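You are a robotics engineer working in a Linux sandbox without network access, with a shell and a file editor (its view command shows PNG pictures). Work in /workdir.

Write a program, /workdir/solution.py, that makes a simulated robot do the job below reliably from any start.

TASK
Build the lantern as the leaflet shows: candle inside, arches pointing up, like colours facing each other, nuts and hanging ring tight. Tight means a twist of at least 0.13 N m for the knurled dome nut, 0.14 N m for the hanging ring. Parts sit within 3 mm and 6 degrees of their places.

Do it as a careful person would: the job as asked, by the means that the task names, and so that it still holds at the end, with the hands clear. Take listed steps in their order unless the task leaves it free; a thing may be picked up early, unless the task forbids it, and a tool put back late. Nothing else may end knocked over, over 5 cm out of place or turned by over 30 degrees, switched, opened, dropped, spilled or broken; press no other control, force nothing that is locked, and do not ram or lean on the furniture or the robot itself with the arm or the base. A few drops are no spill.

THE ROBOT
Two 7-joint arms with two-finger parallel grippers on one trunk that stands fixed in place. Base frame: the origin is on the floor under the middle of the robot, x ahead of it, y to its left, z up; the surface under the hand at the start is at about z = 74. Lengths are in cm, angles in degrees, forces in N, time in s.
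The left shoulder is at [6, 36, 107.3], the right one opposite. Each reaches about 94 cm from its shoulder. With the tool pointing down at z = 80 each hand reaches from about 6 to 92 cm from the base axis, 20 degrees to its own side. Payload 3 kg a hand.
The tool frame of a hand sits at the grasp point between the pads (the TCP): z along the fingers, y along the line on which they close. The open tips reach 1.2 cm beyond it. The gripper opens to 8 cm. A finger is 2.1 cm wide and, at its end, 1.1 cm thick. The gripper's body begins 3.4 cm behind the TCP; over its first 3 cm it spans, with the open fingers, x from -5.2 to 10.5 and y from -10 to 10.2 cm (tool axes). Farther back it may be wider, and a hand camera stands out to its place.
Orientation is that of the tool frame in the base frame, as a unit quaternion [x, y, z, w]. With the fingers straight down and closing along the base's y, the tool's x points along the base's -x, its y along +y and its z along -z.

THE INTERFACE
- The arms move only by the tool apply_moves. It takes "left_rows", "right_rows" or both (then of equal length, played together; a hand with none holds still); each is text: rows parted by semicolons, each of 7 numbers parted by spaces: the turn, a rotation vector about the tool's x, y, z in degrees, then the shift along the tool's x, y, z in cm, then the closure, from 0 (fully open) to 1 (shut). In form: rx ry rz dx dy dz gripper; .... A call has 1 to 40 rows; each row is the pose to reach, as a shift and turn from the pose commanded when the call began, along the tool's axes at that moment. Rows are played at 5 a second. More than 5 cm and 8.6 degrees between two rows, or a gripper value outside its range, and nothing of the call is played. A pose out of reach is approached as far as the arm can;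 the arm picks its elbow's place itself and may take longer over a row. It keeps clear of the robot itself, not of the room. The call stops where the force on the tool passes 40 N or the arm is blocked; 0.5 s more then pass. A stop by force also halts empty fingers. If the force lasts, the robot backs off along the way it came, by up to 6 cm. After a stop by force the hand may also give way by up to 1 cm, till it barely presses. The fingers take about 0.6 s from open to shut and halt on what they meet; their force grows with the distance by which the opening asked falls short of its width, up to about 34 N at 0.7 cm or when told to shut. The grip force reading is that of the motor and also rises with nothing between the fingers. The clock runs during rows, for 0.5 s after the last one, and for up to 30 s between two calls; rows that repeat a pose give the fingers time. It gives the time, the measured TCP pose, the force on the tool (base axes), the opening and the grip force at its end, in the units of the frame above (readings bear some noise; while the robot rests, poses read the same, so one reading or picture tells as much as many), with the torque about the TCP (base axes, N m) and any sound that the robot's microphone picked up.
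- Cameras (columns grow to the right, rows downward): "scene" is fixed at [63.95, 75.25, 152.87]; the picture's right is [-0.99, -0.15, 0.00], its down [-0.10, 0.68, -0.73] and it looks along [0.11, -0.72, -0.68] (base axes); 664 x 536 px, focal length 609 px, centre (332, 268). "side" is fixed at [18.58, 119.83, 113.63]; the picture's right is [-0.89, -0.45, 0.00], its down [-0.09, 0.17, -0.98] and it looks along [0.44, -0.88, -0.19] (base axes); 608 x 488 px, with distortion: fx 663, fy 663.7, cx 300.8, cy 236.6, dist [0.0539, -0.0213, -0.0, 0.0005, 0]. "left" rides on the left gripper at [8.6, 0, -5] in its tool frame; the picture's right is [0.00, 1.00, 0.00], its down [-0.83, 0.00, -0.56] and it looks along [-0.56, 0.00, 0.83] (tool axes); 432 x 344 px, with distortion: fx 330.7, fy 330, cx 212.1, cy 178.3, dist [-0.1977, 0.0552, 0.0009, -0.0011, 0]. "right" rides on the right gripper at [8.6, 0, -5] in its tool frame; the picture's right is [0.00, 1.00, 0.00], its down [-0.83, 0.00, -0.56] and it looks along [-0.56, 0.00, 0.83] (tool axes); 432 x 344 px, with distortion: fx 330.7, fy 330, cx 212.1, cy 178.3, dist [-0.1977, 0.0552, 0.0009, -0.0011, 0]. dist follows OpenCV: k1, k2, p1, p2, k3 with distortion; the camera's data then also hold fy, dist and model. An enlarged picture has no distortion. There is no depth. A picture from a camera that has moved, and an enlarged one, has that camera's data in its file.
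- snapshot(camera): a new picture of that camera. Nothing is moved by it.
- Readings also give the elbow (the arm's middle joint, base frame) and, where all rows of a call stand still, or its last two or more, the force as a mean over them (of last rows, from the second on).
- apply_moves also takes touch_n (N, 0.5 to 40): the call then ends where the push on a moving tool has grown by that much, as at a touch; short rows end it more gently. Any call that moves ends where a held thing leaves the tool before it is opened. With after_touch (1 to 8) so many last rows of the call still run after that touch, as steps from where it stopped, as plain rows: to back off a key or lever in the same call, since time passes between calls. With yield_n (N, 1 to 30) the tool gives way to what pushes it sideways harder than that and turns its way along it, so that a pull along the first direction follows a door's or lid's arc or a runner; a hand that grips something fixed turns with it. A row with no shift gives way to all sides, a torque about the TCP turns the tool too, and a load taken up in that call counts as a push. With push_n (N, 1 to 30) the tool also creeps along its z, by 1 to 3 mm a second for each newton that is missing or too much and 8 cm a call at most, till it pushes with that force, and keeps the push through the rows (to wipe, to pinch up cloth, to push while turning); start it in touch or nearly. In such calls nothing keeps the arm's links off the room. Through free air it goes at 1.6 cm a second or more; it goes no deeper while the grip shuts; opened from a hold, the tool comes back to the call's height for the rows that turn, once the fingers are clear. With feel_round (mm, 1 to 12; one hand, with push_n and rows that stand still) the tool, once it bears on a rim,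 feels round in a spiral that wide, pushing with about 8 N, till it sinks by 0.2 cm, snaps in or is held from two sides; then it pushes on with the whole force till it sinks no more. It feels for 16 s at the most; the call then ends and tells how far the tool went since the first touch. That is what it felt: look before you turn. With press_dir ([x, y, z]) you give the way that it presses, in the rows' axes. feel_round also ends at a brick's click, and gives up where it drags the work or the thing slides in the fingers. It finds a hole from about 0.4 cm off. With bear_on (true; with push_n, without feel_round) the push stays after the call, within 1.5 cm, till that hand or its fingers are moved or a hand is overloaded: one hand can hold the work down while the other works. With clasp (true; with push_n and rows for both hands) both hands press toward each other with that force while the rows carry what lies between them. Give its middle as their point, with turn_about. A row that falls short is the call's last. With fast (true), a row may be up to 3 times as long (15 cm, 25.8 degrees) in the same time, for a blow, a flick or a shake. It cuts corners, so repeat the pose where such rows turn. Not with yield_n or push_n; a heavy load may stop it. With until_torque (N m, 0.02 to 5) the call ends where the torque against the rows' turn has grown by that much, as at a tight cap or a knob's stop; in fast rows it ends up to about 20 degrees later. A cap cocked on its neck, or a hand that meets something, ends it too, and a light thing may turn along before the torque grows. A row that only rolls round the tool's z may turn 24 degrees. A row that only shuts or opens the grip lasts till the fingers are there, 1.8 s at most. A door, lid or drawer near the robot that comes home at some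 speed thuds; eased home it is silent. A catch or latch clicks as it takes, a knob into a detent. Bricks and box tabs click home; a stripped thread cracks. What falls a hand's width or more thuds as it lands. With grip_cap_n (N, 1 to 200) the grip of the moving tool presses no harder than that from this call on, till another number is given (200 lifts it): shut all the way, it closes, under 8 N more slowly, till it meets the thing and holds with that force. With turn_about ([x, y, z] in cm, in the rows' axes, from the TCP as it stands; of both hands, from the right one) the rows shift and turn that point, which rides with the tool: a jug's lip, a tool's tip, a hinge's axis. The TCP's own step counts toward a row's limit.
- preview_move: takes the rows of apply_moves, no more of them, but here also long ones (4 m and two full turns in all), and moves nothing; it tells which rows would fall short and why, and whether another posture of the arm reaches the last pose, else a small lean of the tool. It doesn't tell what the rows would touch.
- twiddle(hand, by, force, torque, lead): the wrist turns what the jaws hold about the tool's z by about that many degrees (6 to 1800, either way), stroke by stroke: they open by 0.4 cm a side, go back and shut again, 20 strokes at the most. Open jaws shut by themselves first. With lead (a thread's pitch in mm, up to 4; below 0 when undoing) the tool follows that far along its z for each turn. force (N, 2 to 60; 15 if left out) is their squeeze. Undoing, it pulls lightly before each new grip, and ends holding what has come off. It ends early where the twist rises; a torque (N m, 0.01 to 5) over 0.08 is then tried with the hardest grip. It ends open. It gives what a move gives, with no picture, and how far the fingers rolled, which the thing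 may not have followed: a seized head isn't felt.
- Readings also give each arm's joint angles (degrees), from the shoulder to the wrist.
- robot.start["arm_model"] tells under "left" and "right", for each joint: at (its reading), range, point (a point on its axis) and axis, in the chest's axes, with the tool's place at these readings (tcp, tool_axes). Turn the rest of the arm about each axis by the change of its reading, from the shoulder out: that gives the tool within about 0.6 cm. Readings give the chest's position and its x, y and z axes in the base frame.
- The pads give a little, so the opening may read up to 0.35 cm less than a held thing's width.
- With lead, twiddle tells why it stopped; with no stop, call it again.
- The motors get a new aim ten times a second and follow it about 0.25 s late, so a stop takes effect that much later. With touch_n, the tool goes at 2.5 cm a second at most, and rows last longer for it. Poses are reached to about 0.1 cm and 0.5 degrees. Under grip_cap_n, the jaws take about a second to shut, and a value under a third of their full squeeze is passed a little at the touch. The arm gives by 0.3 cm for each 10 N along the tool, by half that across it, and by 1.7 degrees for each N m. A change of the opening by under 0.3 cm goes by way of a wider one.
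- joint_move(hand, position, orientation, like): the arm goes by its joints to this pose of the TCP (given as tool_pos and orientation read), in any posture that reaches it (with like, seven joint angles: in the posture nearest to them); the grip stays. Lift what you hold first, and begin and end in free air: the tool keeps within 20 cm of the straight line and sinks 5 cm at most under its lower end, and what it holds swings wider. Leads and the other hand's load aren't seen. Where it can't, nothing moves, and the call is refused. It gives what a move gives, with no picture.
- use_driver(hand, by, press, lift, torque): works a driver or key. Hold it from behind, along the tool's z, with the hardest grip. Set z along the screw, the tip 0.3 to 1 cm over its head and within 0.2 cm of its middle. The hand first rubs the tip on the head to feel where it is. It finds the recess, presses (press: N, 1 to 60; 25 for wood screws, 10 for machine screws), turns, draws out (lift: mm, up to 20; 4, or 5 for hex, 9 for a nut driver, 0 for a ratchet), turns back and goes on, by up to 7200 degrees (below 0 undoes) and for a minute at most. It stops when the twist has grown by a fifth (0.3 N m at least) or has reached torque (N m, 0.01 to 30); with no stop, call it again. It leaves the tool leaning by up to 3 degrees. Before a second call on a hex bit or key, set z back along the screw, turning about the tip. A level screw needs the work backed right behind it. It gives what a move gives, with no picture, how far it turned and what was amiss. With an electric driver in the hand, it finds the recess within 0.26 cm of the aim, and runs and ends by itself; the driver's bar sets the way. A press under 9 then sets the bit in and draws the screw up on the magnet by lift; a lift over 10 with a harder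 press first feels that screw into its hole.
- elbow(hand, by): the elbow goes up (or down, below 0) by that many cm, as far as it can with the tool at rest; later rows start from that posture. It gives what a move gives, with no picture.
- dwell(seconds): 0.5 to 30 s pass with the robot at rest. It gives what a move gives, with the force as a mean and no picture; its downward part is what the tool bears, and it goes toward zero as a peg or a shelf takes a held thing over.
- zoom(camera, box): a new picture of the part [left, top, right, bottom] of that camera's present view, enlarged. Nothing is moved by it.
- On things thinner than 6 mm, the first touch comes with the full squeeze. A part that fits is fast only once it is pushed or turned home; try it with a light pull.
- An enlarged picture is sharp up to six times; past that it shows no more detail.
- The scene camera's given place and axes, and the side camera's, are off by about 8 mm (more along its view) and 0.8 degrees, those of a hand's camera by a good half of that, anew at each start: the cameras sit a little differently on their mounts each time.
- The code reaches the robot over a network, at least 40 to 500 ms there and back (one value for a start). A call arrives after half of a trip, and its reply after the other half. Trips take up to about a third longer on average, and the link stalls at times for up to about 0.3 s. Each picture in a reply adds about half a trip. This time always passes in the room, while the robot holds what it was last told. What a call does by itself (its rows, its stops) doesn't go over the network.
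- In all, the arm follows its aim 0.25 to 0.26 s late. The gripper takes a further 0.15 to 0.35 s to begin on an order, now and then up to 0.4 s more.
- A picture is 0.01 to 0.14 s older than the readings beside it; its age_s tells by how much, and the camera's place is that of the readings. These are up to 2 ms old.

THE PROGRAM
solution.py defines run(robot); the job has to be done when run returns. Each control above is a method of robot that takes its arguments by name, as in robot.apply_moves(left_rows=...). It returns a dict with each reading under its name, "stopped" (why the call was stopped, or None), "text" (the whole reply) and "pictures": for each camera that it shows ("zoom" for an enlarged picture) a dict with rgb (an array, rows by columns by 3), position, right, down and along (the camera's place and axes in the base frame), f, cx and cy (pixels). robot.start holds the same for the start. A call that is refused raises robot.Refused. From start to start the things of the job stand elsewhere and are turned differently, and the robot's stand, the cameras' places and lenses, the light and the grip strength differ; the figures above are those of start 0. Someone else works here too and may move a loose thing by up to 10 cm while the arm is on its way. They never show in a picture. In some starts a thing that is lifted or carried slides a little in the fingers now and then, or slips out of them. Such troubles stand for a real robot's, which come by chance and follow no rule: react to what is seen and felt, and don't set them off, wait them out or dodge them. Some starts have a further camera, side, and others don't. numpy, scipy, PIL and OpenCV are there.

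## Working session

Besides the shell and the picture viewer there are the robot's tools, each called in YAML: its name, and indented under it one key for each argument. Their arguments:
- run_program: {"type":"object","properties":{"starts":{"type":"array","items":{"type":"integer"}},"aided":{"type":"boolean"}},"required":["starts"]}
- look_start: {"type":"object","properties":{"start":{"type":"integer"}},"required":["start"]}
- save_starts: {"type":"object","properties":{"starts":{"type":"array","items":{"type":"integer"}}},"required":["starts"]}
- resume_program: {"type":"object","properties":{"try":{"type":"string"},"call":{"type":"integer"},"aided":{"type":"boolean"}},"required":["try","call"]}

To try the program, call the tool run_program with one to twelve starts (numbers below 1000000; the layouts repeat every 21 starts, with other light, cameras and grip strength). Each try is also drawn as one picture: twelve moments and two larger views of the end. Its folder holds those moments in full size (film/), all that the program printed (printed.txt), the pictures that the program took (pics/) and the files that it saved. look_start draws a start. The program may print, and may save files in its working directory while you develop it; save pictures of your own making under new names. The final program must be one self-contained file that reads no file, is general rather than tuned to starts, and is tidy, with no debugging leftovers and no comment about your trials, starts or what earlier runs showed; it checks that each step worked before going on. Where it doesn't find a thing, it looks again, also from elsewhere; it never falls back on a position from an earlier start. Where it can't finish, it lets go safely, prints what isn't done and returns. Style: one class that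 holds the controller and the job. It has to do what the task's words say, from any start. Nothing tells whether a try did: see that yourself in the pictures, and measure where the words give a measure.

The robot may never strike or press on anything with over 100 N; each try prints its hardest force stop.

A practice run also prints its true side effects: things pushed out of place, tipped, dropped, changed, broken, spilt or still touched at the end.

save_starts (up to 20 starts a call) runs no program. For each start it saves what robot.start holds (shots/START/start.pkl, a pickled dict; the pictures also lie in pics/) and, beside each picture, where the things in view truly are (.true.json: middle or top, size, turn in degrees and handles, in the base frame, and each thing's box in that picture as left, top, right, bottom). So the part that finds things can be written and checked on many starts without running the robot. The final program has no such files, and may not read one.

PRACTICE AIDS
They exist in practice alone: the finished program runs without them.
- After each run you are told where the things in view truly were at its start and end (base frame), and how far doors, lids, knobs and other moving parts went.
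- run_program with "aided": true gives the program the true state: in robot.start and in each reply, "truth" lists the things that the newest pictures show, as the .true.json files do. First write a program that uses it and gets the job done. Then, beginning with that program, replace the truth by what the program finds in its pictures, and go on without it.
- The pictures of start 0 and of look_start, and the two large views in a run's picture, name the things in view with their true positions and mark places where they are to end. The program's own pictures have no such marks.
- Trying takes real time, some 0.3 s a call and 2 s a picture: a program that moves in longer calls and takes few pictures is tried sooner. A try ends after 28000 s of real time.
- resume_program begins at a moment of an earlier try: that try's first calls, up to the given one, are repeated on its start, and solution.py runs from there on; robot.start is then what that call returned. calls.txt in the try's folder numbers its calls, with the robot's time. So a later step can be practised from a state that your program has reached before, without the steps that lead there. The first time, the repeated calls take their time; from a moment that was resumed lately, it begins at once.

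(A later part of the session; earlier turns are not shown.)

```bash
cd /workdir; cat src/i*.py; cat dev_tail.py; cat t_gym.py
```

```text
    # ------------------------------------------------------------ fitting the parts

    def fitted(self, kind):
        return [part for part in self.base.parts if part.kind == kind]

    def free_seats(self, kind, seats):
        """Those of the seats that are still empty, the nearest to the robot first."""
        free = [seat for seat in seats
                if all(norm(part.pose[:2] - seat[:2]) > 2 for part in self.fitted(kind))]
        return sorted(free, key=lambda seat: compose(self.base.pose, seat)[0])

    def know_lantern(self):
        if self.surveyor != self.hand:
            self.measure_lantern()

    def take(self, kind, red, targets):
        """Picks up the most awkward thing of a kind, or first moves it to a better place."""
        hands, leans = FITTER.get(kind, SIDE), LEANS if kind in self.holder else [0]
        things = [thing for thing in self.loose if (thing.kind, thing.red) == (kind, red)]
        if not things and kind in self.holder:
            self.use(hands[0])
            self.know_lantern()
            things = [part for part in self.check_holder(kind) if part.red == red]
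        if not things:
            raise RuntimeError("there is no %s to be had" % kind)
        options = []
        for thing in things:
            down = fallen(thing.pose)
            plan = not (down and kind == "nut") and self.plan(thing, targets, SIDE if down else hands, leans)
            options += [(round(norm(plan[0].tool[4:])), plan[0].hand, thing)] if plan else []
        if options:
            _, hand, thing = max(options, key=lambda option: option[0])
            self.use(hand)
            if not fallen(thing.pose):
                self.know_lantern()
            self.pick(thing, targets, [hand], leans)
        else:
            self.relocate(max(things, key=self.movable), self.base.pose)

    def fetch(self, kind, seats, red=None):
        """Gets a thing into a hand that can bring it to one of the seats. Gives that seat."""
        for _ in range(8):
            thing, targets = self.held, [compose(self.base.pose, seat) for seat in seats]
            if not thing:
                self.take(kind, red, targets)
                continue
            ready = thing.kind == kind and (kind in self.holder or norm(thing.pose[4:]) < 8)
            if ready and (kind != "roof" or self.surveyor == self.hand):  # it hides the lantern
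                for seat, target in zip(seats, targets):
                    if self.placing(self.hand, thing, thing.pose, thing.jaw, target) is not None:
                        thing.seat = seat
                        self.know_lantern()
                        return seat
            if thing.kind not in ("nut", "roof") and meeting(self.hand, thing.kind, thing.pose, thing.jaw):
                self.hand_over()
            else:
                self.set_aside()
        raise RuntimeError("the %s cannot be brought to its place" % kind)

    def feel_way_in(self):
        self.play([(self.aim[self.hand], 0)] * 3, push_n=5, feel_round=3, press_dir=self.downward())

    def slide_in(self, seat, depth):
        """Lowers the held thing the last `depth` cm onto its seat, and leaves it there."""
        end = self.hover(compose(self.base.pose, seat), depth + 0.5)[2]
        if not self.lower(end + depth - 0.8, 0.1, 2.5):
            self.feel_way_in()
        if end + 1 < self.measured()[2] < end + depth - 0.5:
            self.lower(end + 0.5, 0.4, 7)
        for force in (3.5, 8):
            if self.measured()[2] > end + min(depth - 0.5, 1.2):
                raise RuntimeError("the %s does not go in" % self.held.kind)
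            if self.lower(end - 0.6, 0.1, force):
                raise RuntimeError("the %s does not meet its seat" % self.held.kind)
            if self.measured()[2] < end + 0.3:
                break
        self.confirm(self.let_go())

    def confirm(self, thing):
        """Counts a thing in once it is seen to sit on its seat."""
        thing.pose = thing.seat
        if thing not in self.base.parts:
            self.base.parts.append(thing)
        if not any(self.shows(self.measure_lantern(), thing) for _ in range(2)):
            self.base.parts.remove(thing)
            thing.pose = compose(self.base.pose, thing.seat)
            self.lose(thing, "is not in its place")

    def fit_inside(self, kind):
        """Cup and candle are let go as deep as the hand gets between the rods."""
        if self.held and not (self.held.kind == kind and self.within_reach(self.base.pose, 0)):
            self.set_aside()
        self.place_base()
        self.fetch(kind, [make_pose((0, 0), SEAT[kind])])
        tool = self.hover(at_height(self.base.pose, TABLE + DEEPEST + self.held.pose[2]), 8)
        pose, seen = search([self.picture(self.base.pose, 26)], self.base, self.base.pose, 0.3, 2)
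        if seen < 0.35:
            raise RuntimeError("the base has been moved")
        tool[2] = TABLE + DEEPEST
        if not self.lower(tool[2], 1.5):
            raise RuntimeError("the %s met something on its way down" % kind)
        self.settle(tool)
        self.confirm(self.let_go())

    def fit_pillar(self):
        seats = self.free_seats("pillar", [make_pose(rod, PLATE) for rod in RODS])
        self.slide_in(self.fetch("pillar", seats), ROD_TIP - PLATE)

    def fit_panel(self, red):
        """A panel goes midway between its two pillars, wherever their play has let them stand."""
        sides = [make_pose(4.2 * along(yaw), PLATE, yaw + 90) for yaw in ((0, 180) if red else (90, 270))]
        side = self.fetch("panel", self.free_seats("panel", sides), red)
        one, other = (part.pose[:2] for part in self.fitted("pillar") if norm(part.pose[:2] - side[:2]) < 5)
        yaw = side[3] + wrap(heading(other - one) - side[3], 180)
        self.slide_in(make_pose((one + other) / 2, PLATE, yaw), PILLAR)

    def fit_roof(self):
        self.slide_in(self.fetch("roof", [make_pose((0, 0), SEAT["roof"])]), ROD_TIP - SEAT["roof"])

    # ------------------------------------------------------------ screwing

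    def turn(self, axis, *legs, rate=22, **options):
        """Rolls the upright hand round an axis. A leg is an opening, then a yaw and a height."""
        steps, start = [], make_pose(axis, *self.aim[self.hand][2:4])
        for jaw, yaw, z in legs:
            end = make_pose(axis, z, yaw)
            count = max(1, int(np.ceil(abs(yaw - start[3]) / rate)))
            steps += [(pose, jaw) for pose in np.linspace(start, end, count + 1)]
            start = end
        return self.play(steps, **options)

    def start_thread(self, tip):
        """Sets the held nut or ring on the tip of its thread and gives it a first turn."""
        thing = self.held
        top = self.hover(compose(self.base.pose, at_height(thing.seat, tip)), 0.5)[2]
        touched = not self.lower(top - 0.75, 0.05, 2.5)
        if touched and self.measured()[2] > top - 0.17:
            self.feel_way_in()
        if not touched or self.measured()[2] > top - 0.17:
            raise RuntimeError("the %s does not find its thread" % thing.kind)
        foot = compose(self.aim[self.hand], thing.pose)
        self.move(tool_for(self.hand, foot - [0, 0, 0, 40, 0, 0], thing.pose), touch_n=8)
        self.held, thing.pose, thing.fast = None, relative(self.base.pose, foot), False
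        self.base.parts.append(thing)

    def on_thread(self, kind, seats, tip):
        """Gives a nut or ring that is started on its thread, and its axis, with the hand at it."""
        if all(part.fast for part in self.fitted(kind)):
            self.fetch(kind, seats)
            self.start_thread(tip)
            thing = self.base.parts[-1]
        else:
            thing = self.base.parts[-1]
            self.know_lantern()
            thing.pose = thing.seat
            tool = backed(compose(self.base.pose, thing.seat), KINDS[kind].grip)
            tool[3] = easy_yaw(self.hand, tool) + wrap(tool[3] - easy_yaw(self.hand, tool), 180)
            self.travel(at_height(tool, self.safe_height(tool)), jaw=thing.jaw)
            if not self.lower(tool[2] + 0.4):
                raise RuntimeError("the hand does not get at the %s" % kind)
        return thing, compose(self.base.pose, thing.pose)

    def check_hold(self, thing, least):
        if self.now[self.hand + "_width"] < least:
            self.set_jaw(thing.jaw)
            self.base.parts.remove(thing)
            thing.pose, thing.fast = compose(self.base.pose, thing.seat), True
            self.lose(thing, "has come off its thread")

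    def fit_nut(self):
        """Runs a nut down with a grip so light that it slips at the end, then tightens it.
        The strokes stay on the side away from the roof's dome."""
        seats = self.free_seats("nut", [make_pose(rod, SEAT["nut"], heading(rod)) for rod in RODS])
        nut, axis = self.on_thread("nut", seats, ROD_TIP)
        middle = self.base.pose[3] + nut.seat[3]
        middle += 180 * round((self.aim[self.hand][3] - middle) / 180)
        low = TABLE + SEAT["nut"] + 1.35
        for z in np.linspace(low + 0.5, low + 0.1, 22):
            if not self.turn(axis, (2.6, middle + 50, z), (0, middle - 50, z - 0.02), grip_cap_n=12):
                raise RuntimeError("the hand was stopped at the nut")
            self.check_hold(nut, 1.2)
        nut.fast = self.tighten_nut(axis, middle, low)
        self.finish_screwing(nut)

    def tighten_nut(self, axis, middle, low):
        for _ in range(12):
            self.turn(axis, (2.6, middle + 35, low))
            self.set_jaw(0)
            if not self.turn(axis, (0, middle - 35, low), rate=3, until_torque=TIGHT["nut"]):
                return True
        return False

    def fit_ring(self):
        """Turns the ring by half turns until it meets the roof, then tightens it."""
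        ring, axis = self.on_thread("ring", [make_pose((0, 0), SEAT["ring"])], STUD_TIP)
        z, yaw = self.aim[self.hand][2:4]
        stop = min(yaw, easy_yaw(self.hand, axis) - 90)
        for _ in range(25):
            z -= 0.04
            if not self.turn(axis, (0, stop, z), rate=12, grip_cap_n=10, until_torque=0.08):
                break
            self.check_hold(ring, 0.2)
            self.turn(axis, (ring.jaw, stop + 176, z))
        for _ in range(4):
            yaw = self.aim[self.hand][3]
            if yaw < stop + 50:
                yaw += 180
                self.turn(axis, (ring.jaw, yaw, z))
            self.set_jaw(0)
            ring.fast = not self.turn(axis, (0, yaw - 55, z), rate=1.5, until_torque=TIGHT["ring"])
            if ring.fast:
                break
        ring.seat[3] = self.measured()[3] - self.base.pose[3]
        self.finish_screwing(ring)

    def finish_screwing(self, thing):
        self.set_jaw(thing.jaw)
        self.rise()
        if not thing.fast:
            raise RuntimeError("the %s does not get tight" % thing.kind)
        self.confirm(thing)

    # ------------------------------------------------------------ the job

    def calibrated(self):
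        return all(mount.any() for mount in self.mount.values())

    def begin(self):
        """Calibrates both hand cameras and surveys the table, from other places if need be."""
        for shift in (0, 3, -3):
            views = []
            for hand in SIDE:
                self.use(hand)
                views.append(self.overview(70 - shift, 18.5 + 1.5 * SIDE[hand] + 2 * shift))
                if not self.mount[hand].any():
                    self.calibrate(views[-1])
            if self.calibrated():
                self.survey(views)
            if not self.lost:
                return
        raise RuntimeError("not all things are to be seen")

    def come_free(self):
        """Opens fingers that may be shut on something fixed, and takes the hand up."""
        if not self.held and self.jaw[self.hand] == 0:
            self.set_jaw(min(8, self.now[self.hand + "_width"] + 1.2))
        self.rise()

    def recover(self):
        self.come_free()
        if self.wound_up():
            self.park()
        self.surveyor = None
        while self.lost and self.calibrated():
            self.hunt(self.lost[0])

    def insist(self, step, *arguments):
        """Does a step, or else finds out how things are now and tries again. Tells if it is done."""
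        before = sum(part.fast for part in self.base.parts)
        for attempt in range(10):
            try:
                if attempt:
                    self.recover()
                if sum(part.fast for part in self.base.parts) == before:
                    step(*arguments)
                return True
            except (RuntimeError, self.robot.Refused) as trouble:
                print("Trouble: %s." % trouble)
        return False

    def steps(self):
        return ([("find the parts", self.begin), ("seat the cup", self.fit_inside, "cup"),
                 ("put the candle in", self.fit_inside, "candle"),
                 ("lay out the small parts", self.make_handy)]
                + [("fit a pillar", self.fit_pillar)] * 4
                + [("fit a red panel", self.fit_panel, True)] * 2
                + [("fit a green panel", self.fit_panel, False)] * 2
                + [("put the roof on", self.fit_roof)] + [("tighten a nut", self.fit_nut)] * 4
                + [("tighten the ring", self.fit_ring)])

    def withdraw(self):
        """Puts down what the hand may still hold, and takes the hand away."""
        for action in (self.come_free, lambda: self.held and self.set_aside(), self.park):
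            try:
                action()
            except (RuntimeError, self.robot.Refused) as trouble:
                print("Trouble: %s." % trouble)

    def build(self):
        steps = self.steps()
        while steps and self.insist(*steps[0][1:]):
            steps.pop(0)
        self.withdraw()
        print("Not done: %s." % ", ".join(step[0] for step in steps) if steps else "The lantern is built.")


def run(robot):
    LanternBuilder(robot).build()


# ================================================================ DEV
import pickle, time, traceback, os
np.set_printoptions(precision=2, suppress=True, linewidth=200)
LOG = open('log.txt', 'a')
G = SimpleNamespace(n=CFG.get('call', 0), t=0, depth=0, b=None, pics=0, truth=[], worst=0)
def log(*a):
    print('%4d %4.0f %s' % (G.n, G.t, ' ' * G.depth), *a, file=LOG, flush=True)
class Stop(Exception): pass
class Proxy:
    def __init__(s, r): s.r = r; s.start = r.start; s.Refused = r.Refused
    def __getattr__(s, name):
        def call(**kw):
            if G.n > CFG.get('maxn', 2500): raise Stop('call guard')
            o = getattr(s.r, name)(**kw); G.n += 1; G.t = o.get('time_s', G.t)
            if o.get('truth'): G.truth = o['truth']
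            if name == 'apply_moves':
                q = o[G.b.hand + '_joint angles']
                if abs(q[0]) > 70: log('joints', G.b.hand, q, o[G.b.hand + '_tool_pos'])
                h = G.b.hand
                extra = [l for l in o['text'].split('\n') if not l.startswith(('left_', 'right_', 'chest', 'time_s', 'left joints', 'right joints'))]
                if extra or CFG.get('all'):
                    log('.', h[0], np.array(o[h + '_tool_pos']), 'F', o[h + '_ft_force'], 'T', o[h + '_wrist_torque'][2], 'w', o[h + '_width'], {k: v for k, v in kw.items() if 'rows' not in k and k != 'press_dir'}, *[e[:150] for e in extra])
            return o
        return call
def short(a):
    if isinstance(a, SimpleNamespace): return getattr(a, 'kind', 'view')
    if isinstance(a, np.ndarray): return str(a) if a.size <= 7 else 'arr'
    if isinstance(a, (list, tuple)): return '[%s]' % ' '.join(short(x) for x in a[:4])
    if isinstance(a, dict): return 'both'
    if callable(a): return 'fn'
    return '%.2f' % a if isinstance(a, float) else str(a)
def wrapm(name, after=None, show=True):
    f = getattr(LanternBuilder, name)
    def g(self, *a, **k):
        if show: log(name, self.hand[0], *[short(x) for x in a])
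        G.depth += 1
        try: r = f(self, *a, **k)
        except RuntimeError as e:
            if not getattr(e, 'said', 0): log('!!', name, e); e.said = 1
            raise
        finally: G.depth -= 1
        if after: after(self, r, *a)
        return r
    setattr(LanternBuilder, name, g)
NAMES = dict(base='lantern base', roof='roof', cup='cup', candle='candle', ring='ring', nut='nut', pillar='grooved', panel='glazed')
def truth_near(kind, point):
    c = [t for t in G.truth if NAMES.get(kind, '??') in t['name'] and (kind != 'candle' or 'cup' not in t['name'])]
    return min(c, key=lambda t: norm(np.array(t['centre']) - point[:3])) if c else None
def true_of(thing, pose):
    mid = middle_of(thing, pose); t = truth_near(thing.kind, mid)
    if not t: return ''
    return 'true d=%s z=%s dyaw=%.0f tilt=%s' % (np.array(t['centre'][:2]) - mid[:2], t['foot_top_z'][0], wrap(t['yaw'] - pose[3], KINDS[thing.kind].period or 360), t.get('tilt'))
def overlay(views, thing, pose, tag):
    ims = []
    for v in views:
        im = v.rgb[:, :, ::-1].astype(np.uint8).copy()
        for p in project(v, placed(seen_outline(v, thing, pose), pose)[:, 0]):
            if abs(p).max() < 1e4: cv2.circle(im, (int(round(p[0])), int(round(p[1]))), 0, (255, 0, 255), -1)
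        ims.append(cv2.resize(im, (int(im.shape[1] * 440 / im.shape[0]), 440)) if im.shape[0] != 440 else im)
    cv2.imwrite('o%04d_%s.jpg' % (G.n, tag.replace(' ', '')), np.hstack(ims))
def keep(views, tag, **more):
    pickle.dump(([SimpleNamespace(**dict(vars(v), fields={}, rgb=v.rgb.astype(np.uint8))) for v in views], G.truth, more,
                 {k: v for k, v in G.b.__dict__.items() if k not in ('robot', 'now')}), open('k%04d_%s.pkl' % (G.n, tag), 'wb'))
_search, _fit = search, fit
def search(views, thing, pose, radius, turn):
    r = _search(views, thing, pose, radius, turn)
    if len(views) > 1 or thing.kind != 'base' or radius < .5:
        log('~', thing.kind, r[0][:4], 'moved', (r[0] - pose)[[0, 1, 3]], 'seen %.2f' % r[1], true_of(thing, r[0]))
        if r[1] < CFG.get('draw', 0.62) or (thing.kind in ('nut', 'ring', 'roof') and r[0][2] > 80):
            overlay(views, thing, r[0], thing.kind)
            if r[0][2] > 80 or r[1] < .5: keep(views, thing.kind.replace(' ', ''), thing=thing, pose=r[0])
    return r
def fit(views, thing, guess, spread, reach=0.25, landmarks=()):
    r = _fit(views, thing, guess, spread, reach, landmarks)
    if landmarks: log('~ mount', r[2], 'seen %.2f' % r[1])
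    elif G.b.held is thing: G.heldfits.append((r, views))
    return r
G.heldfits = []
def after_inspect(b, r, *a):
    (pose, seen, _), views = max(G.heldfits, key=lambda x: x[0][1] + 0.05 * x[0][0][2]); G.heldfits = []
    log('~ held', b.held.kind, b.held.pose, 'moved', pose[[0, 1, 2, 4, 5]], 'seen %.2f' % seen, true_of(b.held, b.foot()))
    if seen < CFG.get('draw', 0.62) or a: overlay(views, b.held, pose, 'held' + b.held.kind); keep(views, 'held' + b.held.kind, thing=b.held, pose=pose)
def after_recognise(b, r, views, thing, point):
    log('~ recognised', thing.kind, r, '' if r is None else true_of(thing, r), truth_near(thing.kind, point))
    keep(views, 'hunt' + thing.kind.replace(' ', ''), thing=thing, point=point, pose=r)
    if r is not None: overlay(views, thing, r, 'hunt' + thing.kind)
def after_locate(b, thing):
    log(' located', thing.kind, thing.pose, true_of(thing, thing.pose))
    if fallen(thing.pose): overlay(G.views[-2:], thing, thing.pose, 'loc' + thing.kind); keep(G.views[-2:], 'loc' + thing.kind, thing=thing, pose=thing.pose)
G.views = []
def after_look(b, r, *a): G.views = G.views[-2:] + [r]
wrapm('look', after_look, False)
def after_turn(b, r, axis, *legs):
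    t = truth_near('nut' if len(b.fitted('ring')) == 0 else 'ring', b.measured()) or {}
    base = truth_near('base', b.base.pose) or {}
    log(' turn', r, b.measured()[:4], 'w', b.now[b.hand + '_width'], b.now[b.hand + '_finger_force'], 'F', b.now[b.hand + '_ft_force'], 'T', b.now[b.hand + '_wrist_torque'][2], '|', t.get('centre'), t.get('yaw'), t.get('foot_top_z'), '|', base.get('centre'), base.get('yaw'))
for m in 'fit_inside make_handy fit_pillar fit_panel fit_roof fit_nut fit_ring relocate pull_base hunt feel_way_in set_aside hand_over slide'.split(): wrapm(m)
wrapm('grip', lambda b, r, thing, g: log(' gripped', r, b.measured(), 'w', b.now[b.hand + '_width'], b.now[b.hand + '_finger_force'], 'offset', g.offset))
wrapm('hover', lambda b, r, target, *a: log(' hover tool', r, 'foot miss', (b.foot() - target)[:3], b.foot()[4:]), False)
wrapm('let_go', lambda b, r: log(' let go', r.kind, r.pose), False)
wrapm('survey', lambda b, r, v: log(' missing', [t.kind for t in b.lost], 'base', b.base.pose[[0, 1, 3]], *['%s%s' % (t.kind, t.pose[:2]) for t in b.loose]), False)
wrapm('check_holder', lambda b, r, kind: log(' holder', [bool(p.red) for p in r]), False)
wrapm('locate', lambda b, r, thing, yaw: after_locate(b, thing), False)
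wrapm('inspect_held', after_inspect, False)
wrapm('recognise', after_recognise, False)
wrapm('turn', after_turn, False)
for m in 'confirm slide_in start_thread pick measure_lantern travel rise fetch take calibrate recover begin'.split(): wrapm(m, None, False)
_insist = LanternBuilder.insist
def insist(self, step, *a):
    if G.step >= CFG.get('stop', 99): raise Stop('stage end')
    t0 = time.process_time()
    r = _insist(self, step, *a); G.step += 1
    log('== step %d done' % G.step, r, 'cpu %.0f' % (time.process_time() - t0))
    pickle.dump((G.n, {k: v for k, v in self.__dict__.items() if k not in ('robot', 'now')}), open('state%02d.pkl' % G.step, 'wb'))
    return r
LanternBuilder.insist = insist
_steps = LanternBuilder.steps
LanternBuilder.steps = lambda self: _steps(self)[CFG.get('step', 0):]
def run(robot):
    G.b = b = LanternBuilder(Proxy(robot)); G.step = CFG.get('step', 0)
    if 'state' in CFG: b.__dict__.update(pickle.load(open(CFG['state'], 'rb'))[1])
    try:
        if 'test' in globals(): test(b)
        else: b.build()
    except Stop as e: print(e, 't=%.0f' % G.t, 'calls', G.n)
    except Exception: log(traceback.format_exc()); print(traceback.format_exc()[-600:])
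def test(b):
    base = [t for t in b.robot.start['truth'] if 'base' in t['name']][0]['centre']
    key = min(CFG['gym'], key=lambda k: norm(np.array(k) - base[:2]))
    b.insist(b.begin); b.know_lantern = lambda: None
    for kind, x, y, force in CFG['gym'][key]:
        if G.t > CFG.get('tmax', 650): break
        log('======== gym', kind, x, y, force)
        side = -1 if kind in ('pillar', 'nut') else 1
        seats = [relative(b.base.pose, make_pose((60, yy), TABLE + (1.6 if kind in FLAT else 14))) for yy in (8 * side, 0)]
        red = True if kind == 'panel' else None
        def get():
            for attempt in range(4):
                try:
                    if attempt or b.lost: b.recover()
                    down = [t for t in b.loose if t.kind == kind and fallen(t.pose)]
                    if force and down and attempt == 0: b.slide(down[0])
                    for _ in range(4):
                        down = [t for t in b.loose if t.kind == kind == 'nut' and fallen(t.pose)]
                        if down: b.relocate(down[0], b.base.pose); b.locate(down[0], easy_yaw(b.hand, down[0].pose))
                    return b.fetch(kind, seats, red) is not None
                except (RuntimeError, b.robot.Refused) as e: log('Trouble', e); print('Trouble', e)
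                if G.t > CFG.get('tmax', 650) + 150: break
        if b.held and b.held.kind != kind: b.set_aside()
        if not b.held and not get(): continue
        t = b.held; t.seat = None
        tool = b.aim[b.hand].copy(); tool[:2] = x, y; tool[2] = b.safe_height(tool); tool[4:] *= 1
        way = (tool - b.aim[b.hand]) * [1, 1, 0, 0, 0, 0]; way = 9 * way / (norm(way) + 1e-6)
        b.travel(tool - way)
        b.held = None; t.pose = compose(tool, t.pose)
        b.play([(tool - way * (1 - k / 2), 0 if k < 2 else t.jaw) for k in range(1, 4)] + [(tool + way / 2, t.jaw)] * 6)
        b.lost.append(t); t0 = G.t
        r = get(); print('gym', kind, r, '%.0f s' % (G.t - t0))
        if r: b.inspect_held(1.5)
```

```bash
cd /workdir; for d in runs/*; do echo $d $(ls $d | grep -c . ) $(ls $d/state*.pkl 2>/dev/null | tail -1); done; ls runs/025* | head -80; cat t_tight.py; cat mock.py
```

```text
runs/003_start0 68
runs/004_start0 42
runs/005_start0 44
runs/006_start0 8
runs/007_start0 4
runs/008_start0 6
runs/009_start0 4
runs/010_start0 24
runs/011_start0 16
runs/012_start0 22
runs/013_start0 42
runs/014_start0 46
runs/015_start0 28
runs/016_start0 16
runs/017_start0 6
runs/018_start0 32
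runs/018_start1 32
runs/018_start2 32
runs/018_start3 32
runs/019_start10 32
runs/019_start11 32
runs/019_start12 32
runs/019_start13 32
runs/019_start14 32
runs/019_start15 32
runs/019_start4 32
runs/019_start5 32
runs/019_start6 32
runs/019_start7 32
runs/019_start8 32
runs/019_start9 32
runs/020_start16 32
runs/020_start17 32
runs/020_start18 32
runs/020_start19 32
runs/020_start20 32
runs/021_start13 12 runs/021_start13/state03.pkl
runs/021_start3 13 runs/021_start3/state03.pkl
runs/022_start10 26 runs/022_start10/state10.pkl
runs/022_start13 31 runs/022_start13/state11.pkl
runs/022_start3 28 runs/022_start3/state10.pkl
runs/022_start8 21 runs/022_start8/state09.pkl
runs/023_start0 5
runs/024_start0 56 runs/024_start0/state16.pkl
runs/024_start10 55 runs/024_start10/state16.pkl
runs/024_start20 26 runs/024_start20/state11.pkl
runs/024_start3 21 runs/024_start3/state12.pkl
runs/025_start0 7 runs/025_start0/state01.pkl
runs/025_start10 7 runs/025_start10/state01.pkl
runs/025_start20 7 runs/025_start20/state01.pkl
runs/025_start7 7 runs/025_start7/state01.pkl
runs/025_start0:
calls.txt
film.png
k0049_huntnut.pkl
log.txt
printed.txt
solution.py
state01.pkl

runs/025_start10:
calls.txt
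film.png
k0047_huntpanel.pkl
log.txt
printed.txt
solution.py
state01.pkl

runs/025_start20:
calls.txt
film.png
k0051_huntpillar.pkl
log.txt
printed.txt
solution.py
state01.pkl

runs/025_start7:
calls.txt
film.png
k0051_huntcandle.pkl
log.txt
printed.txt
solution.py
state01.pkl
def tighten_nut(self, axis, middle, low):
    k = len(self.fitted('nut')) - 1
    rate = (3, 8, 1.5, 15)[k]
    for tq in (.10, .14, .18, .22):
        for rep in range(4 if tq == .10 else 2):
            self.turn(axis, (2.6, middle + 35, low)); self.set_jaw(0)
            log('try', tq, 'rate', rate)
            hit = not self.turn(axis, (0, middle - 35, low), rate=rate, until_torque=tq)
            if hit: break
        if not hit: break
    if k == 3:
        self.turn(axis, (2.6, middle + 20, low))
        self.now.update(self.robot.twiddle(hand=self.hand, by=35, force=60, torque=0.2))
        log('twiddle', [l for l in self.now['text'].split('\n') if not l.startswith(('left_', 'right_', 'chest'))])
        self.aim[self.hand] = self.measured(); self.turn(axis, (2.6, middle, low))
    return True
LanternBuilder.tighten_nut = tighten_nut
"""Logic test: kinematic robot, perception replaced by the truth. mock.py START [p_drop] [seed]"""
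import warnings; warnings.simplefilter('ignore')
import sys,os,json,glob,pickle,time,traceback
exec(''.join(open(f).read() for f in sorted(glob.glob('/workdir/src/*.py'))))
np.set_printoptions(precision=2,suppress=True,linewidth=170)
N=int(sys.argv[1]); P=float(sys.argv[2]) if len(sys.argv)>2 else 0; rng=np.random.default_rng([N,int(sys.argv[3]) if len(sys.argv)>3 else 0])
V=os.environ.get('V')
def truth(n):
    seen={}
    for f in glob.glob('/workdir/shots/%d/pics/*.true.json'%n):
        j=json.load(open(f)); j=j if isinstance(j,list) else j.get('things',j)
        for t in j: seen[(t['name'],tuple(t['centre']))]=t
    return list(seen.values())
K={'lantern base':'base','grooved pillar':'pillar','red glazed panel':'panel','green glazed panel':'panel','candle cup':'cup','candle':'candle','lantern roof':'roof','knurled dome nut':'nut','hanging ring':'ring'}
W=[thing_of(K[t['name']],make_pose(t['centre'],t['foot_top_z'][0],t['yaw']),red=('red' in t['name']) if 'panel' in t['name'] else None) for t in truth(N) if t['name'] in K]
def of(k): return [t for t in W if t.kind==k]
def ld(name):
    j=json.load(open(name+'.json'))
    return SimpleNamespace(rgb=cv2.imread(name+'.png')[:,:,::-1].astype(np.float32),eye=np.array(j['position']),axes=Rotation.from_matrix(np.array([j['right'],j['down'],j['along']]).T).as_matrix(),f=j['f'],centre=np.array([j['cx'],j['cy']]),mount=np.zeros(7),fields={},whole=False,up=np.array([0,0,1]),others=[])
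OV=[ld('/workdir/data/%d/%sS2'%(N,h)) for h in 'lr']
LEAF=leaflet_blocks(OV)
_b=SimpleNamespace(blocks=LEAF)
for k,n in (('pillar board',1),('panel rack',1),('base',1),('roof',1),('cup',1),('candle',1),('nut',4),('ring',1)):
    th=thing_of(k,parts=LanternBuilder.full_holder(k.split()[0]) if ' ' in k else [])
    for pose in find(OV,th,n,_b.blocks):
        if ' ' in k:
            ps=of(k.split()[0])
            if len(ps)==4: pose=make_pose(np.mean([t.pose for t in ps],0),TABLE,ps[0].pose[3]+wrap(pose[3]-ps[0].pose[3],90)*0+90*round((pose[3]-ps[0].pose[3])/90))
            W.append(thing_of(k,pose))
            for part in th.parts:
                p=compose(pose,part.pose); c=[t for t in of(part.kind) if norm(t.pose[:2]-p[:2])<2]
                if c: c[0].pose=p
                else: W.append(thing_of(part.kind,p,red=None if part.kind=='pillar' else sum(bool(t.red) for t in of('panel'))<2))
        elif all(norm(t.pose[:2]-pose[:2])>1.5 for t in of(k)) and len(of(k))<n: W.append(thing_of(k,pose))
        th.pose=pose; _b.blocks=np.vstack([_b.blocks,blocks_of(th)])
BASE=of('base')[0]
class Refused(Exception): pass
class Robot:
    Refused=Refused
    def __init__(s):
        st=pickle.load(open('/workdir/shots/%d/start.pkl'%N,'rb')); s.t=0; s.n=0; s.drops=0; s.force=False
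        s.pose={h:make_pose(st[h+'_tool_pos'],st[h+'_tool_pos'][2]) for h in SIDE}; s.w={h:8. for h in SIDE}; s.held={h:None for h in SIDE}; s.off={}; s.start=s.reply()
    def reply(s,stopped=None,text=''):
        o=dict(stopped=stopped,text=text,time_s=s.t)
        for h in SIDE:
            p=s.pose[h]; o[h+'_tool_pos']=list(p[:3]); o[h+'_orientation']=list(Rotation.from_matrix(attitude(p)@DOWN).as_quat()); o[h+'_width']=s.w[h]
            o[h+'_joint angles']=[0]*6+[SIDE[h]*(p[3]-azimuth(h,p))]
        return o
    def floor(s,t):
        r=relative(BASE.pose,t.pose); rod=min(norm(r[:2]-x) for x in RODS)
        if t.kind=='nut' and rod<.2: return TABLE+12.5 if getattr(t,'on',0) else TABLE+12.97
        if t.kind=='ring' and norm(r[:2])<.2: return TABLE+16.2 if getattr(t,'on',0) else TABLE+16.75
        if t.kind=='roof' and norm(r[:2])<.3: return TABLE+12.1
        if abs(r[:2]).max()<5.7 and t is not BASE: return TABLE+SEAT.get(t.kind,PLATE)
        return TABLE
    def low(s,t): return t.pose[2] if norm(t.pose[4:])<3 else to_room(hull(t.kind),t.pose)[:,2].min()
    def drop(s,t):
        lean=rng.choice([l for l in KINDS[t.kind].rests if l%180]); 
        for _ in range(999):
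            xy=t.pose[:2]+rng.normal(0,4.5,2); p=np.r_[xy,TABLE,0,0,0]+resting(t,lean,rng.uniform(0,360))
            if xy[0]>57 and gaps(to_room(hull(t.kind),p),np.vstack([LEAF]+[blocks_of(o) for o in W if o is not t])).min()>.1: break
        t.pose=p; s.drops+=1; s.last=(t.kind,p.copy(),gaps(middle_of(t,p)[None],blocks_of(BASE)[:1]).min()); print('   DROP',t.kind,p)
    def apply_moves(s,touch_n=None,until_torque=None,**kw):
        h='left' if 'left_rows' in kw else 'right'; rows=np.array([[float(x) for x in r.split()] for r in kw[h+'_rows'].split(';')])
        assert 1<=len(rows)<=40,len(rows); s.n+=1; s.t+=.9
        p0=s.pose[h]; A=attitude(p0)@DOWN; prev=np.zeros(7); text=''
        for r in rows:
            d=(Rotation.from_rotvec(prev[:3],degrees=True).inv()*Rotation.from_rotvec(r[:3],degrees=True)).as_rotvec(degrees=True)
            assert norm(r[3:6]-prev[3:6])<=5 and (norm(d)<=8.6 or (norm(d[:2])<.3 and norm(d)<=24)) and 0<=r[6]<=1,(d,r,prev); prev=r
        for r in rows:
            m=np.eye(4); m[:3,:3]=A@Rotation.from_rotvec(r[:3],degrees=True).as_matrix()@DOWN; m[:3,3]=p0[:3]+A@r[3:6]
            old=s.pose[h]; p=s.pose[h]=pose_of(m,old[3]); jaw=8*(1-r[6]); s.t+=max(.2,norm(p[:3]-old[:3])/2.5*bool(touch_n)); t=s.held[h]
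            if norm(wrist(h,p))>72.2 or roll_room(h,p)<0: print('   REACH',h,p,norm(wrist(h,p)),roll_room(h,p))
            if jaw>0 and t:
                s.held[h]=None; s.t+=.6
                if t is not BASE and t not in s.held.values() and not getattr(t,'on',0):
                    if norm(t.pose[4:])<25:
                        if t.kind in('nut','ring') and s.floor(t)>80: t.on=1; t.turned=0
                        t.pose=make_pose(t.pose,s.floor(t),t.pose[3])
                        if t.kind=='panel' and s.floor(t)==TABLE: s.drop(t)
                t=None
            if jaw==0 and s.w[h]>0 and not t and (h,'shut') not in s.off:
                c=[(abs(to_own(to_room(hull(o.kind) if o.kind!='roof' else np.array([[0,0,3.9]]),o.pose),p))/[1.3,s.w[h]/2+.1,1.6]).max(1).min() for o in W]; s.t+=.6
                if min(c)<1:
                    t=s.held[h]=W[int(np.argmin(c))]; s.off[h]=relative(p,t.pose); s.w[h]=KINDS[t.kind].width if norm(s.off[h][4:])<1 and t is not BASE else max(.3,s.w[h]-1.7 if s.w[h]<8 else 7.3)
                    if t.kind in('ring','roof'): s.w[h]=KINDS[t.kind].width
                    s.slip=t.kind not in('base','roof') and not getattr(t,'on',0) and (rng.random()<P and s.drops<4 or s.force and not s.drops); s.path=0; s.when=rng.uniform(3,32)
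            if not t: s.w[h]=jaw
            if t is BASE:
                rod=min((to_room(np.r_[x,0],t.pose) for x in RODS),key=lambda q:norm(q[:2]-old[:2])); step=p[:2]-old[:2]
                yaw=t.pose[3]+wrap(heading(rod[:2]+step-t.pose[:2])-heading(rod[:2]-t.pose[:2])); new=make_pose(rod[:2]+step-norm(RODS[0])*along(heading(rod[:2]+step-t.pose[:2])),TABLE,yaw)
                for o in W:
                    if o is not t and abs(relative(t.pose,o.pose)[:2]).max()<5.7: o.pose=compose(new,relative(t.pose,o.pose))
                t.pose=new
            elif t and getattr(t,'on',0):
                t.turned+=old[3]-p[3]; full=1500; t.pose[3]+=p[3]-old[3]; t.pose[2]=s.floor(t)+.47*max(0,1-t.turned/full)
                if until_torque and t.turned>full+10: return s.reply('torque')
            elif t:
                t.pose=compose(p,s.off[h]); gap=s.low(t)-s.floor(t)
                if gap<-.03 and p[2]<old[2]-.01 and touch_n: p[2]-=gap; t.pose[2]-=gap; return s.reply('touch')
                s.path+=norm(p[:3]-old[:3])
                if s.slip and 2<gap and s.path>s.when and s.held[OTHER[h]] is None: s.drop(t); s.held[h]=None; s.w[h]=0; return s.reply('left','left the tool')
            if not t and jaw==0 and (touch_n or 'push_n' in kw):
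                for o in W:
                    if o.kind in FLAT and fallen(o.pose):
                        B=to_room(np.array([[x,0,z] for z in np.arange(.5,10.2,.5) for x in (np.arange(-3,3.1,.5) if o.kind=='panel' else [0])]),o.pose); top=B[:,2].max()+KINDS[o.kind].width/2
                        if norm(B[:,:2]-old[:2],axis=1).min()<2 and lowest_tip(p,0)<top+.02:
                            if touch_n: p[2]+=top-lowest_tip(p,0); return s.reply('touch')
                            o.pose[:2]+=p[:2]-old[:2]
            if not t and touch_n and lowest_tip(p,s.w[h])<TABLE: p[2]+=TABLE-lowest_tip(p,s.w[h]); return s.reply('touch')
        return s.reply()
def near(thing,pose,r):
    c=[t for t in of(thing.kind) if norm(middle_of(thing_of(t.kind),t.pose)-middle_of(thing_of(t.kind),pose))<r]
    if not c: return pose,0.
    t=min(c,key=lambda t:norm(t.pose[:3]-pose[:3])); p=t.pose.copy()
    if not fallen(p): p[3]=pose[3]+(wrap(p[3]-pose[3],KINDS[t.kind].period) if KINDS[t.kind].period else 0)
    return p,.9
def search(views,thing,pose,radius,turn):
    p,seen=near(thing,pose,radius+.8); return (pose,0.) if fallen(p) else (p,seen)
def refine(views,thing,guess,reach): return near(thing,guess,1)
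def likely_poses(*a): return []
def project(v,p,m=None): return p
def sample(rgb,p):
    t=min(of('panel'),key=lambda t:norm(t.pose[:2]-p[0,3,:2])); return np.array([[[100+50*bool(t.red),120,1.]]])
L=LanternBuilder
def pic(self,point,size): R.t+=.6; R.n+=1; return SimpleNamespace(rgb=None)
L.picture=pic
def cal(self,v): self.mount[self.hand][0]=1; R.t+=15
L.calibrate=cal
def survey(self,views):
    self.leaflet=LEAF
    for k in dict.fromkeys(t.kind for t in self.lost):
        for t,w in zip([t for t in self.lost if t.kind==k],of(k)): self.found(t,w.pose.copy())
L.survey=survey
def recognise(self,views,thing,point):
    alike=[compose(w.pose,p.pose) for w in self.things() for p in w.parts if p.kind==thing.kind]+[o.pose for o in self.loose if o.kind==thing.kind]
    c=[t for t in of(thing.kind) if norm(t.pose[:2]-point[:2])<20 and all(norm(t.pose[:3]-a[:3])>1 for a in alike)]
    return c[0].pose.copy() if c else None
L.recognise=recognise
def ins(self,doubt=1): R.t+=.6; R.n+=1
L.inspect_held=ins
def wrapm(name):
    f=getattr(L,name)
    def g(self,*a,**k):
        print('%5.0f'%R.t,name,self.hand,*[getattr(x,'kind','') for x in a],a[1].tool if name=='grip' else '',a[1].offset if name=='grip' else ''); return f(self,*a,**k)
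    setattr(L,name,g)
if V:
    for m in 'grip hand_over set_aside relocate pull_base hunt confirm slide'.split(): wrapm(m)
if os.environ.get('FORK'):
    _ins=L.insist; STEP=[0]; ONLY=os.environ.get('ONLY')
    def insist(self,step,*a):
        global rng
        STEP[0]+=1
        for k in range(int(os.environ['FORK'])):
            if STEP[0]==1 or (ONLY and ONLY!='%d.%d'%(STEP[0],k)) or (os.environ.get('STEPS') and str(STEP[0]) not in os.environ['STEPS'].split(',')): continue
            sys.stdout.flush()
            if os.fork(): os.wait(); continue
            import io
            rng=np.random.default_rng([N,STEP[0],k]); R.force=True; t=R.t; c=time.time(); so=sys.stdout
            if not ONLY: sys.stdout=io.StringIO()
            try: ok=_ins(self,step,*a)
            except Exception: ok=False; print(traceback.format_exc()[-400:])
            txt='' if ONLY else sys.stdout.getvalue(); sys.stdout=so
            if R.drops: print('RES',N,'%d.%d'%(STEP[0],k),'ok' if ok else 'FAIL',*R.last[:2],'gap %.1f'%R.last[2],'drops',R.drops,'t %.0f cpu %.0f'%(R.t-t,time.time()-c),'REACH' if 'REACH' in txt else '','' if ok else txt.strip().split('\n')[-1],flush=True)
            if not ok: pickle.dump(({k:v for k,v in self.__dict__.items() if k not in ('robot','now')},txt),open('v/f_%d_%d.%d.pkl'%(N,STEP[0],k),'wb'))
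            os._exit(0)
        if ONLY and STEP[0]>=int(ONLY.split('.')[0]): sys.exit()
        return _ins(self,step,*a)
    L.insist=insist
R=Robot(); t0=time.time(); run(R)
print('start',N,'robot s %.0f'%R.t,'calls',R.n,'cpu %.0f'%(time.time()-t0),'in place',sum(abs(relative(BASE.pose,t.pose)[:2]).max()<5 for t in W)-1,'of',len(W)-3)
```

```bash
cd /workdir; grep -n "fit_nut" runs/024_start0/log.txt; awk '/fit_nut/{n++} n==2' runs/024_start0/log.txt | cut -c1-230 | head -90; cat runs/024_start0/printed.txt | head -30
```

```text
265: 601 1237  fit_nut r
314: 664 1430  fit_nut r
363: 731 1625  fit_nut r
395: 787 1802  fit_nut r
400: 797 1824  fit_nut r
426: 828 1955  fit_nut r
 664 1430  fit_nut r
 668 1440       ~ nut [ 60.92 -16.    74.03  -2.96] moved [-0.05  0.02  0.  ] seen 0.85 true d=[ 0.08 -0.  ] z=74.0 dyaw=-84 tilt=0
 668 1440       located nut [ 60.92 -16.    74.    -2.96   0.     0.  ] true d=[ 0.08 -0.  ] z=74.0 dyaw=-84 tilt=0
 668 1440      grip r nut view
 682 1466       gripped True [ 60.9  -16.03  75.37  72.02   0.09   0.07] w 1.63 34.1 offset [  0.    -0.    -1.45 -75.    -0.    -0.  ]
 685 1471     ~ held nut [  0.05   0.01  -1.45 -74.98  -0.09  -0.  ] moved [ 0.01  0.01 -0.08  0.    0.  ] seen 0.88 true d=[ 0.05 -0.08] z=92.6 dyaw=-84 tilt=1
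 689 1478     hover tool [ 61.48   9.78  88.75 111.7   -0.03   0.09] foot miss [0.01 0.01 0.46] [ 0.03 -0.09]
 690 1483    . r [61.42  9.76 88.37] F [-1.0, 0.1, -0.2] T 0.03 w 1.64 {'touch_n': 2.5} stopped in row 18 (right hand): the force on the tool changed by as much as was asked; the commanded pose now lies on the row's line, as far a
 692 1489    turn True [61.37  9.73 88.35 61.44] w 1.67 10.5 F [-3.5, -0.8, 0.7] T 0.03 | [61.4, 9.8, 87.9] 173.0 [86.9, 88.9] | [63.7, 4.3, 80.6] -112.0
 693 1494    turn True [61.37  9.73 88.33 61.59] w 1.68 10.3 F [-2.4, 1.1, 0.3] T -0.04 | [61.4, 9.8, 87.9] 78.0 [86.9, 88.9] | [63.7, 4.3, 80.6] -112.0
 694 1499    turn True [61.4   9.79 88.35 60.93] w 1.73 10.0 F [-1.0, 2.4, 0.7] T -0.06 | [61.4, 9.8, 87.9] -22.0 [86.9, 88.8] | [63.7, 4.3, 80.6] -112.0
 695 1504    turn True [61.42  9.78 88.29 61.34] w 1.73 9.8 F [-0.3, -0.9, 0.7] T 0.01 | [61.4, 9.8, 87.9] -121.0 [86.9, 88.8] | [63.7, 4.3, 80.6] -112.0
 696 1509    turn True [61.41  9.74 88.31 61.02] w 1.74 10.5 F [-2.2, -0.6, -0.2] T -0.02 | [61.4, 9.8, 87.8] 138.0 [86.9, 88.8] | [63.7, 4.3, 80.6] -112.0
 697 1513    turn True [61.36  9.74 88.31 61.02] w 1.66 10.3 F [-3.6, -1.3, 3.3] T -0.04 | [61.4, 9.8, 87.8] 38.0 [86.8, 88.8] | [63.7, 4.3, 80.6] -112.0
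 698 1519    turn True [61.36  9.75 88.26 61.34] w 1.71 10.1 F [0.8, -0.2, -0.2] T -0.03 | [61.4, 9.8, 87.8] -61.0 [86.8, 88.8] | [63.7, 4.3, 80.6] -112.0
 699 1524    turn True [61.34  9.73 88.2  61.69] w 1.74 10.3 F [-0.7, 0.5, -0.1] T -0.01 | [61.4, 9.8, 87.8] -160.0 [86.8, 88.7] | [63.7, 4.3, 80.6] -112.0
 700 1529    turn True [61.37  9.77 88.29 61.08] w 1.74 9.7 F [-2.8, -0.8, 0.8] T 0.04 | [61.4, 9.8, 87.7] 99.0 [86.8, 88.7] | [63.7, 4.3, 80.6] -112.0
 701 1534    turn True [61.4   9.79 88.3  61.18] w 1.68 10.3 F [-0.3, 3.7, 0.3] T 0.0 | [61.4, 9.8, 87.7] -1.0 [86.7, 88.7] | [63.7, 4.3, 80.6] -113.0
 702 1540    turn True [61.35  9.73 88.31 61.49] w 1.69 9.7 F [-1.2, 0.6, 2.0] T -0.02 | [61.4, 9.8, 87.7] -98.0 [86.7, 88.7] | [63.7, 4.3, 80.6] -112.0
 703 1546    turn True [61.37  9.75 88.14 61.59] w 1.71 9.7 F [-0.2, 0.7, -0.1] T -0.04 | [61.4, 9.8, 87.7] 163.0 [86.7, 88.6] | [63.7, 4.3, 80.6] -112.0
 704 1550    turn True [61.36  9.76 88.28 61.02] w 1.77 9.7 F [-2.5, -0.3, 0.5] T 0.04 | [61.4, 9.8, 87.7] 63.0 [86.7, 88.6] | [63.7, 4.3, 80.6] -113.0
 705 1556    turn True [61.42  9.78 88.19 60.93] w 1.73 9.8 F [0.4, 2.9, -0.2] T 0.02 | [61.5, 9.9, 87.6] -38.0 [86.7, 88.6] | [63.7, 4.4, 80.6] -113.0
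 706 1560    turn True [61.37  9.76 88.21 61.08] w 1.67 9.8 F [-3.9, -0.5, 2.8] T 0.01 | [61.4, 9.9, 87.6] -140.0 [86.6, 88.6] | [63.6, 4.4, 80.6] -113.0
 707 1565    turn True [61.37  9.76 88.19 61.18] w 1.68 10.4 F [-2.9, 0.8, 1.1] T 0.0 | [61.4, 9.8, 87.6] 121.0 [86.6, 88.6] | [63.6, 4.3, 80.6] -113.0
 708 1570    turn True [61.34  9.71 88.12 61.59] w 1.73 10.4 F [-2.3, -1.2, 0.6] T -0.03 | [61.4, 9.9, 87.6] 22.0 [86.6, 88.5] | [63.6, 4.3, 80.6] -113.0
 709 1575    turn True [61.37  9.81 88.16 61.08] w 1.73 10.4 F [0.8, 3.1, -0.1] T -0.03 | [61.4, 9.8, 87.5] -79.0 [86.6, 88.5] | [63.6, 4.3, 80.6] -113.0
 710 1580    turn True [61.33  9.76 88.12 61.34] w 1.72 9.9 F [-2.8, 0.6, -0.4] T -0.01 | [61.4, 9.8, 87.5] -179.0 [86.5, 88.5] | [63.6, 4.3, 80.6] -113.0
 711 1586    turn True [61.38  9.77 88.05 61.34] w 1.69 9.6 F [-3.0, -1.5, 0.0] T 0.02 | [61.4, 9.9, 87.5] 82.0 [86.5, 88.5] | [63.6, 4.3, 80.6] -114.0
 712 1591    turn True [61.37  9.76 88.04 61.59] w 1.74 10.0 F [-3.0, -0.2, -0.7] T -0.06 | [61.4, 9.9, 87.5] -15.0 [86.5, 88.5] | [63.6, 4.3, 80.6] -114.0
 713 1596    turn True [61.32  9.74 88.06 61.49] w 1.66 8.6 F [-3.3, -0.2, 0.0] T 0.03 | [61.4, 9.9, 87.5] -50.0 [86.5, 88.4] | [63.6, 4.3, 80.6] -114.0
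 714 1598    turn True [ 61.43   9.68  87.98 146.76] w 2.58 0.0 F [-0.7, 0.7, 0.0] T -0.02 | [61.4, 9.9, 87.5] -50.0 [86.5, 88.4] | [63.6, 4.3, 80.6] -114.0
 715 1600   try 0.1 rate 8
 716 1601    . r [61.42  9.78 87.98] F [0.6, -1.3, 1.4] T 0.03 w 1.65 {'until_torque': 0.1} stopped in row 4 (right hand): the torque grew by the amount asked; the commanded pose is now the measured one
 716 1601    turn False [ 61.42   9.78  87.98 136.06] w 1.65 34.2 F [0.6, -1.3, 1.4] T 0.03 | [61.4, 9.8, 87.5] -66.0 [86.5, 88.4] | [63.5, 4.3, 80.6] -113.0
 717 1603    turn True [ 61.34   9.79  87.84 146.54] w 2.61 0.1 F [-0.7, 0.1, -0.6] T 0.01 | [61.4, 9.8, 87.5] -66.0 [86.5, 88.4] | [63.5, 4.3, 80.6] -113.0
 718 1605   try 0.14 rate 8
 719 1606    . r [61.35  9.79 87.84] F [-0.4, -1.3, 1.5] T -0.03 w 1.62 {'until_torque': 0.14} stopped in row 4 (right hand): the torque grew by the amount asked; the commanded pose is now the measured one
 719 1606    turn False [ 61.35   9.79  87.84 137.18] w 1.62 34.0 F [-0.4, -1.3, 1.5] T -0.03 | [61.3, 9.8, 87.5] -65.0 [86.5, 88.4] | [63.5, 4.3, 80.6] -113.0
 720 1608    turn True [ 61.38   9.8   87.87 146.54] w 2.63 0.1 F [0.0, 0.3, 0.4] T -0.03 | [61.3, 9.8, 87.5] -65.0 [86.5, 88.4] | [63.5, 4.3, 80.6] -113.0
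 721 1609   try 0.18 rate 8
 722 1611    . r [61.42  9.76 87.86] F [-0.3, 1.7, -0.1] T -0.02 w 1.61 {'until_torque': 0.18} stopped in row 4 (right hand): the torque grew by the amount asked; the commanded pose is now the measured one
 722 1611    turn False [ 61.42   9.76  87.86 135.08] w 1.61 34.3 F [-0.3, 1.7, -0.1] T -0.02 | [61.3, 9.9, 87.5] -67.0 [86.5, 88.4] | [63.5, 4.3, 80.6] -113.0
 723 1613    turn True [ 61.42   9.76  87.87 146.9 ] w 2.65 0.0 F [-0.1, 0.4, 0.1] T -0.01 | [61.3, 9.9, 87.5] -65.0 [86.5, 88.4] | [63.5, 4.3, 80.6] -113.0
 724 1614   try 0.22 rate 8
 725 1616    . r [61.49  9.74 87.87] F [1.2, -0.5, 0.6] T -0.06 w 1.61 {'until_torque': 0.22} stopped in row 4 (right hand): the torque grew by the amount asked; the commanded pose is now the measured one
 725 1616    turn False [ 61.49   9.74  87.87 129.59] w 1.61 33.5 F [1.2, -0.5, 0.6] T -0.06 | [61.3, 9.9, 87.5] -72.0 [86.5, 88.4] | [63.5, 4.4, 80.6] -114.0
 731 1625     ~ base [ 63.34   4.39  74.14 -23.95] moved [-0.31  0.08 -0.65] seen 0.79 true d=[0.16 0.01] z=74.0 dyaw=-0 tilt=0
 731 1625    ~ nut [ 61.26   9.95  86.48 111.05] moved [0.05 0.02 0.  ] seen 0.85 true d=[ 0.04 -0.05] z=86.5 dyaw=177 tilt=0
 731 1625  == step 15 done True cpu 4
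Trouble: the rows must be a list of 1 to 40 entries.
Trouble: the base is not where it was.
Trouble: the rows must be a list of 1 to 40 entries.
Trouble: the base is not where it was.
Trouble: the base is not to be found.
Trouble: the base is not to be found.
Trouble: the base is not to be found.
Trouble: the base is not to be found.
Not done: tighten a nut, tighten a nut, tighten the ring.
```

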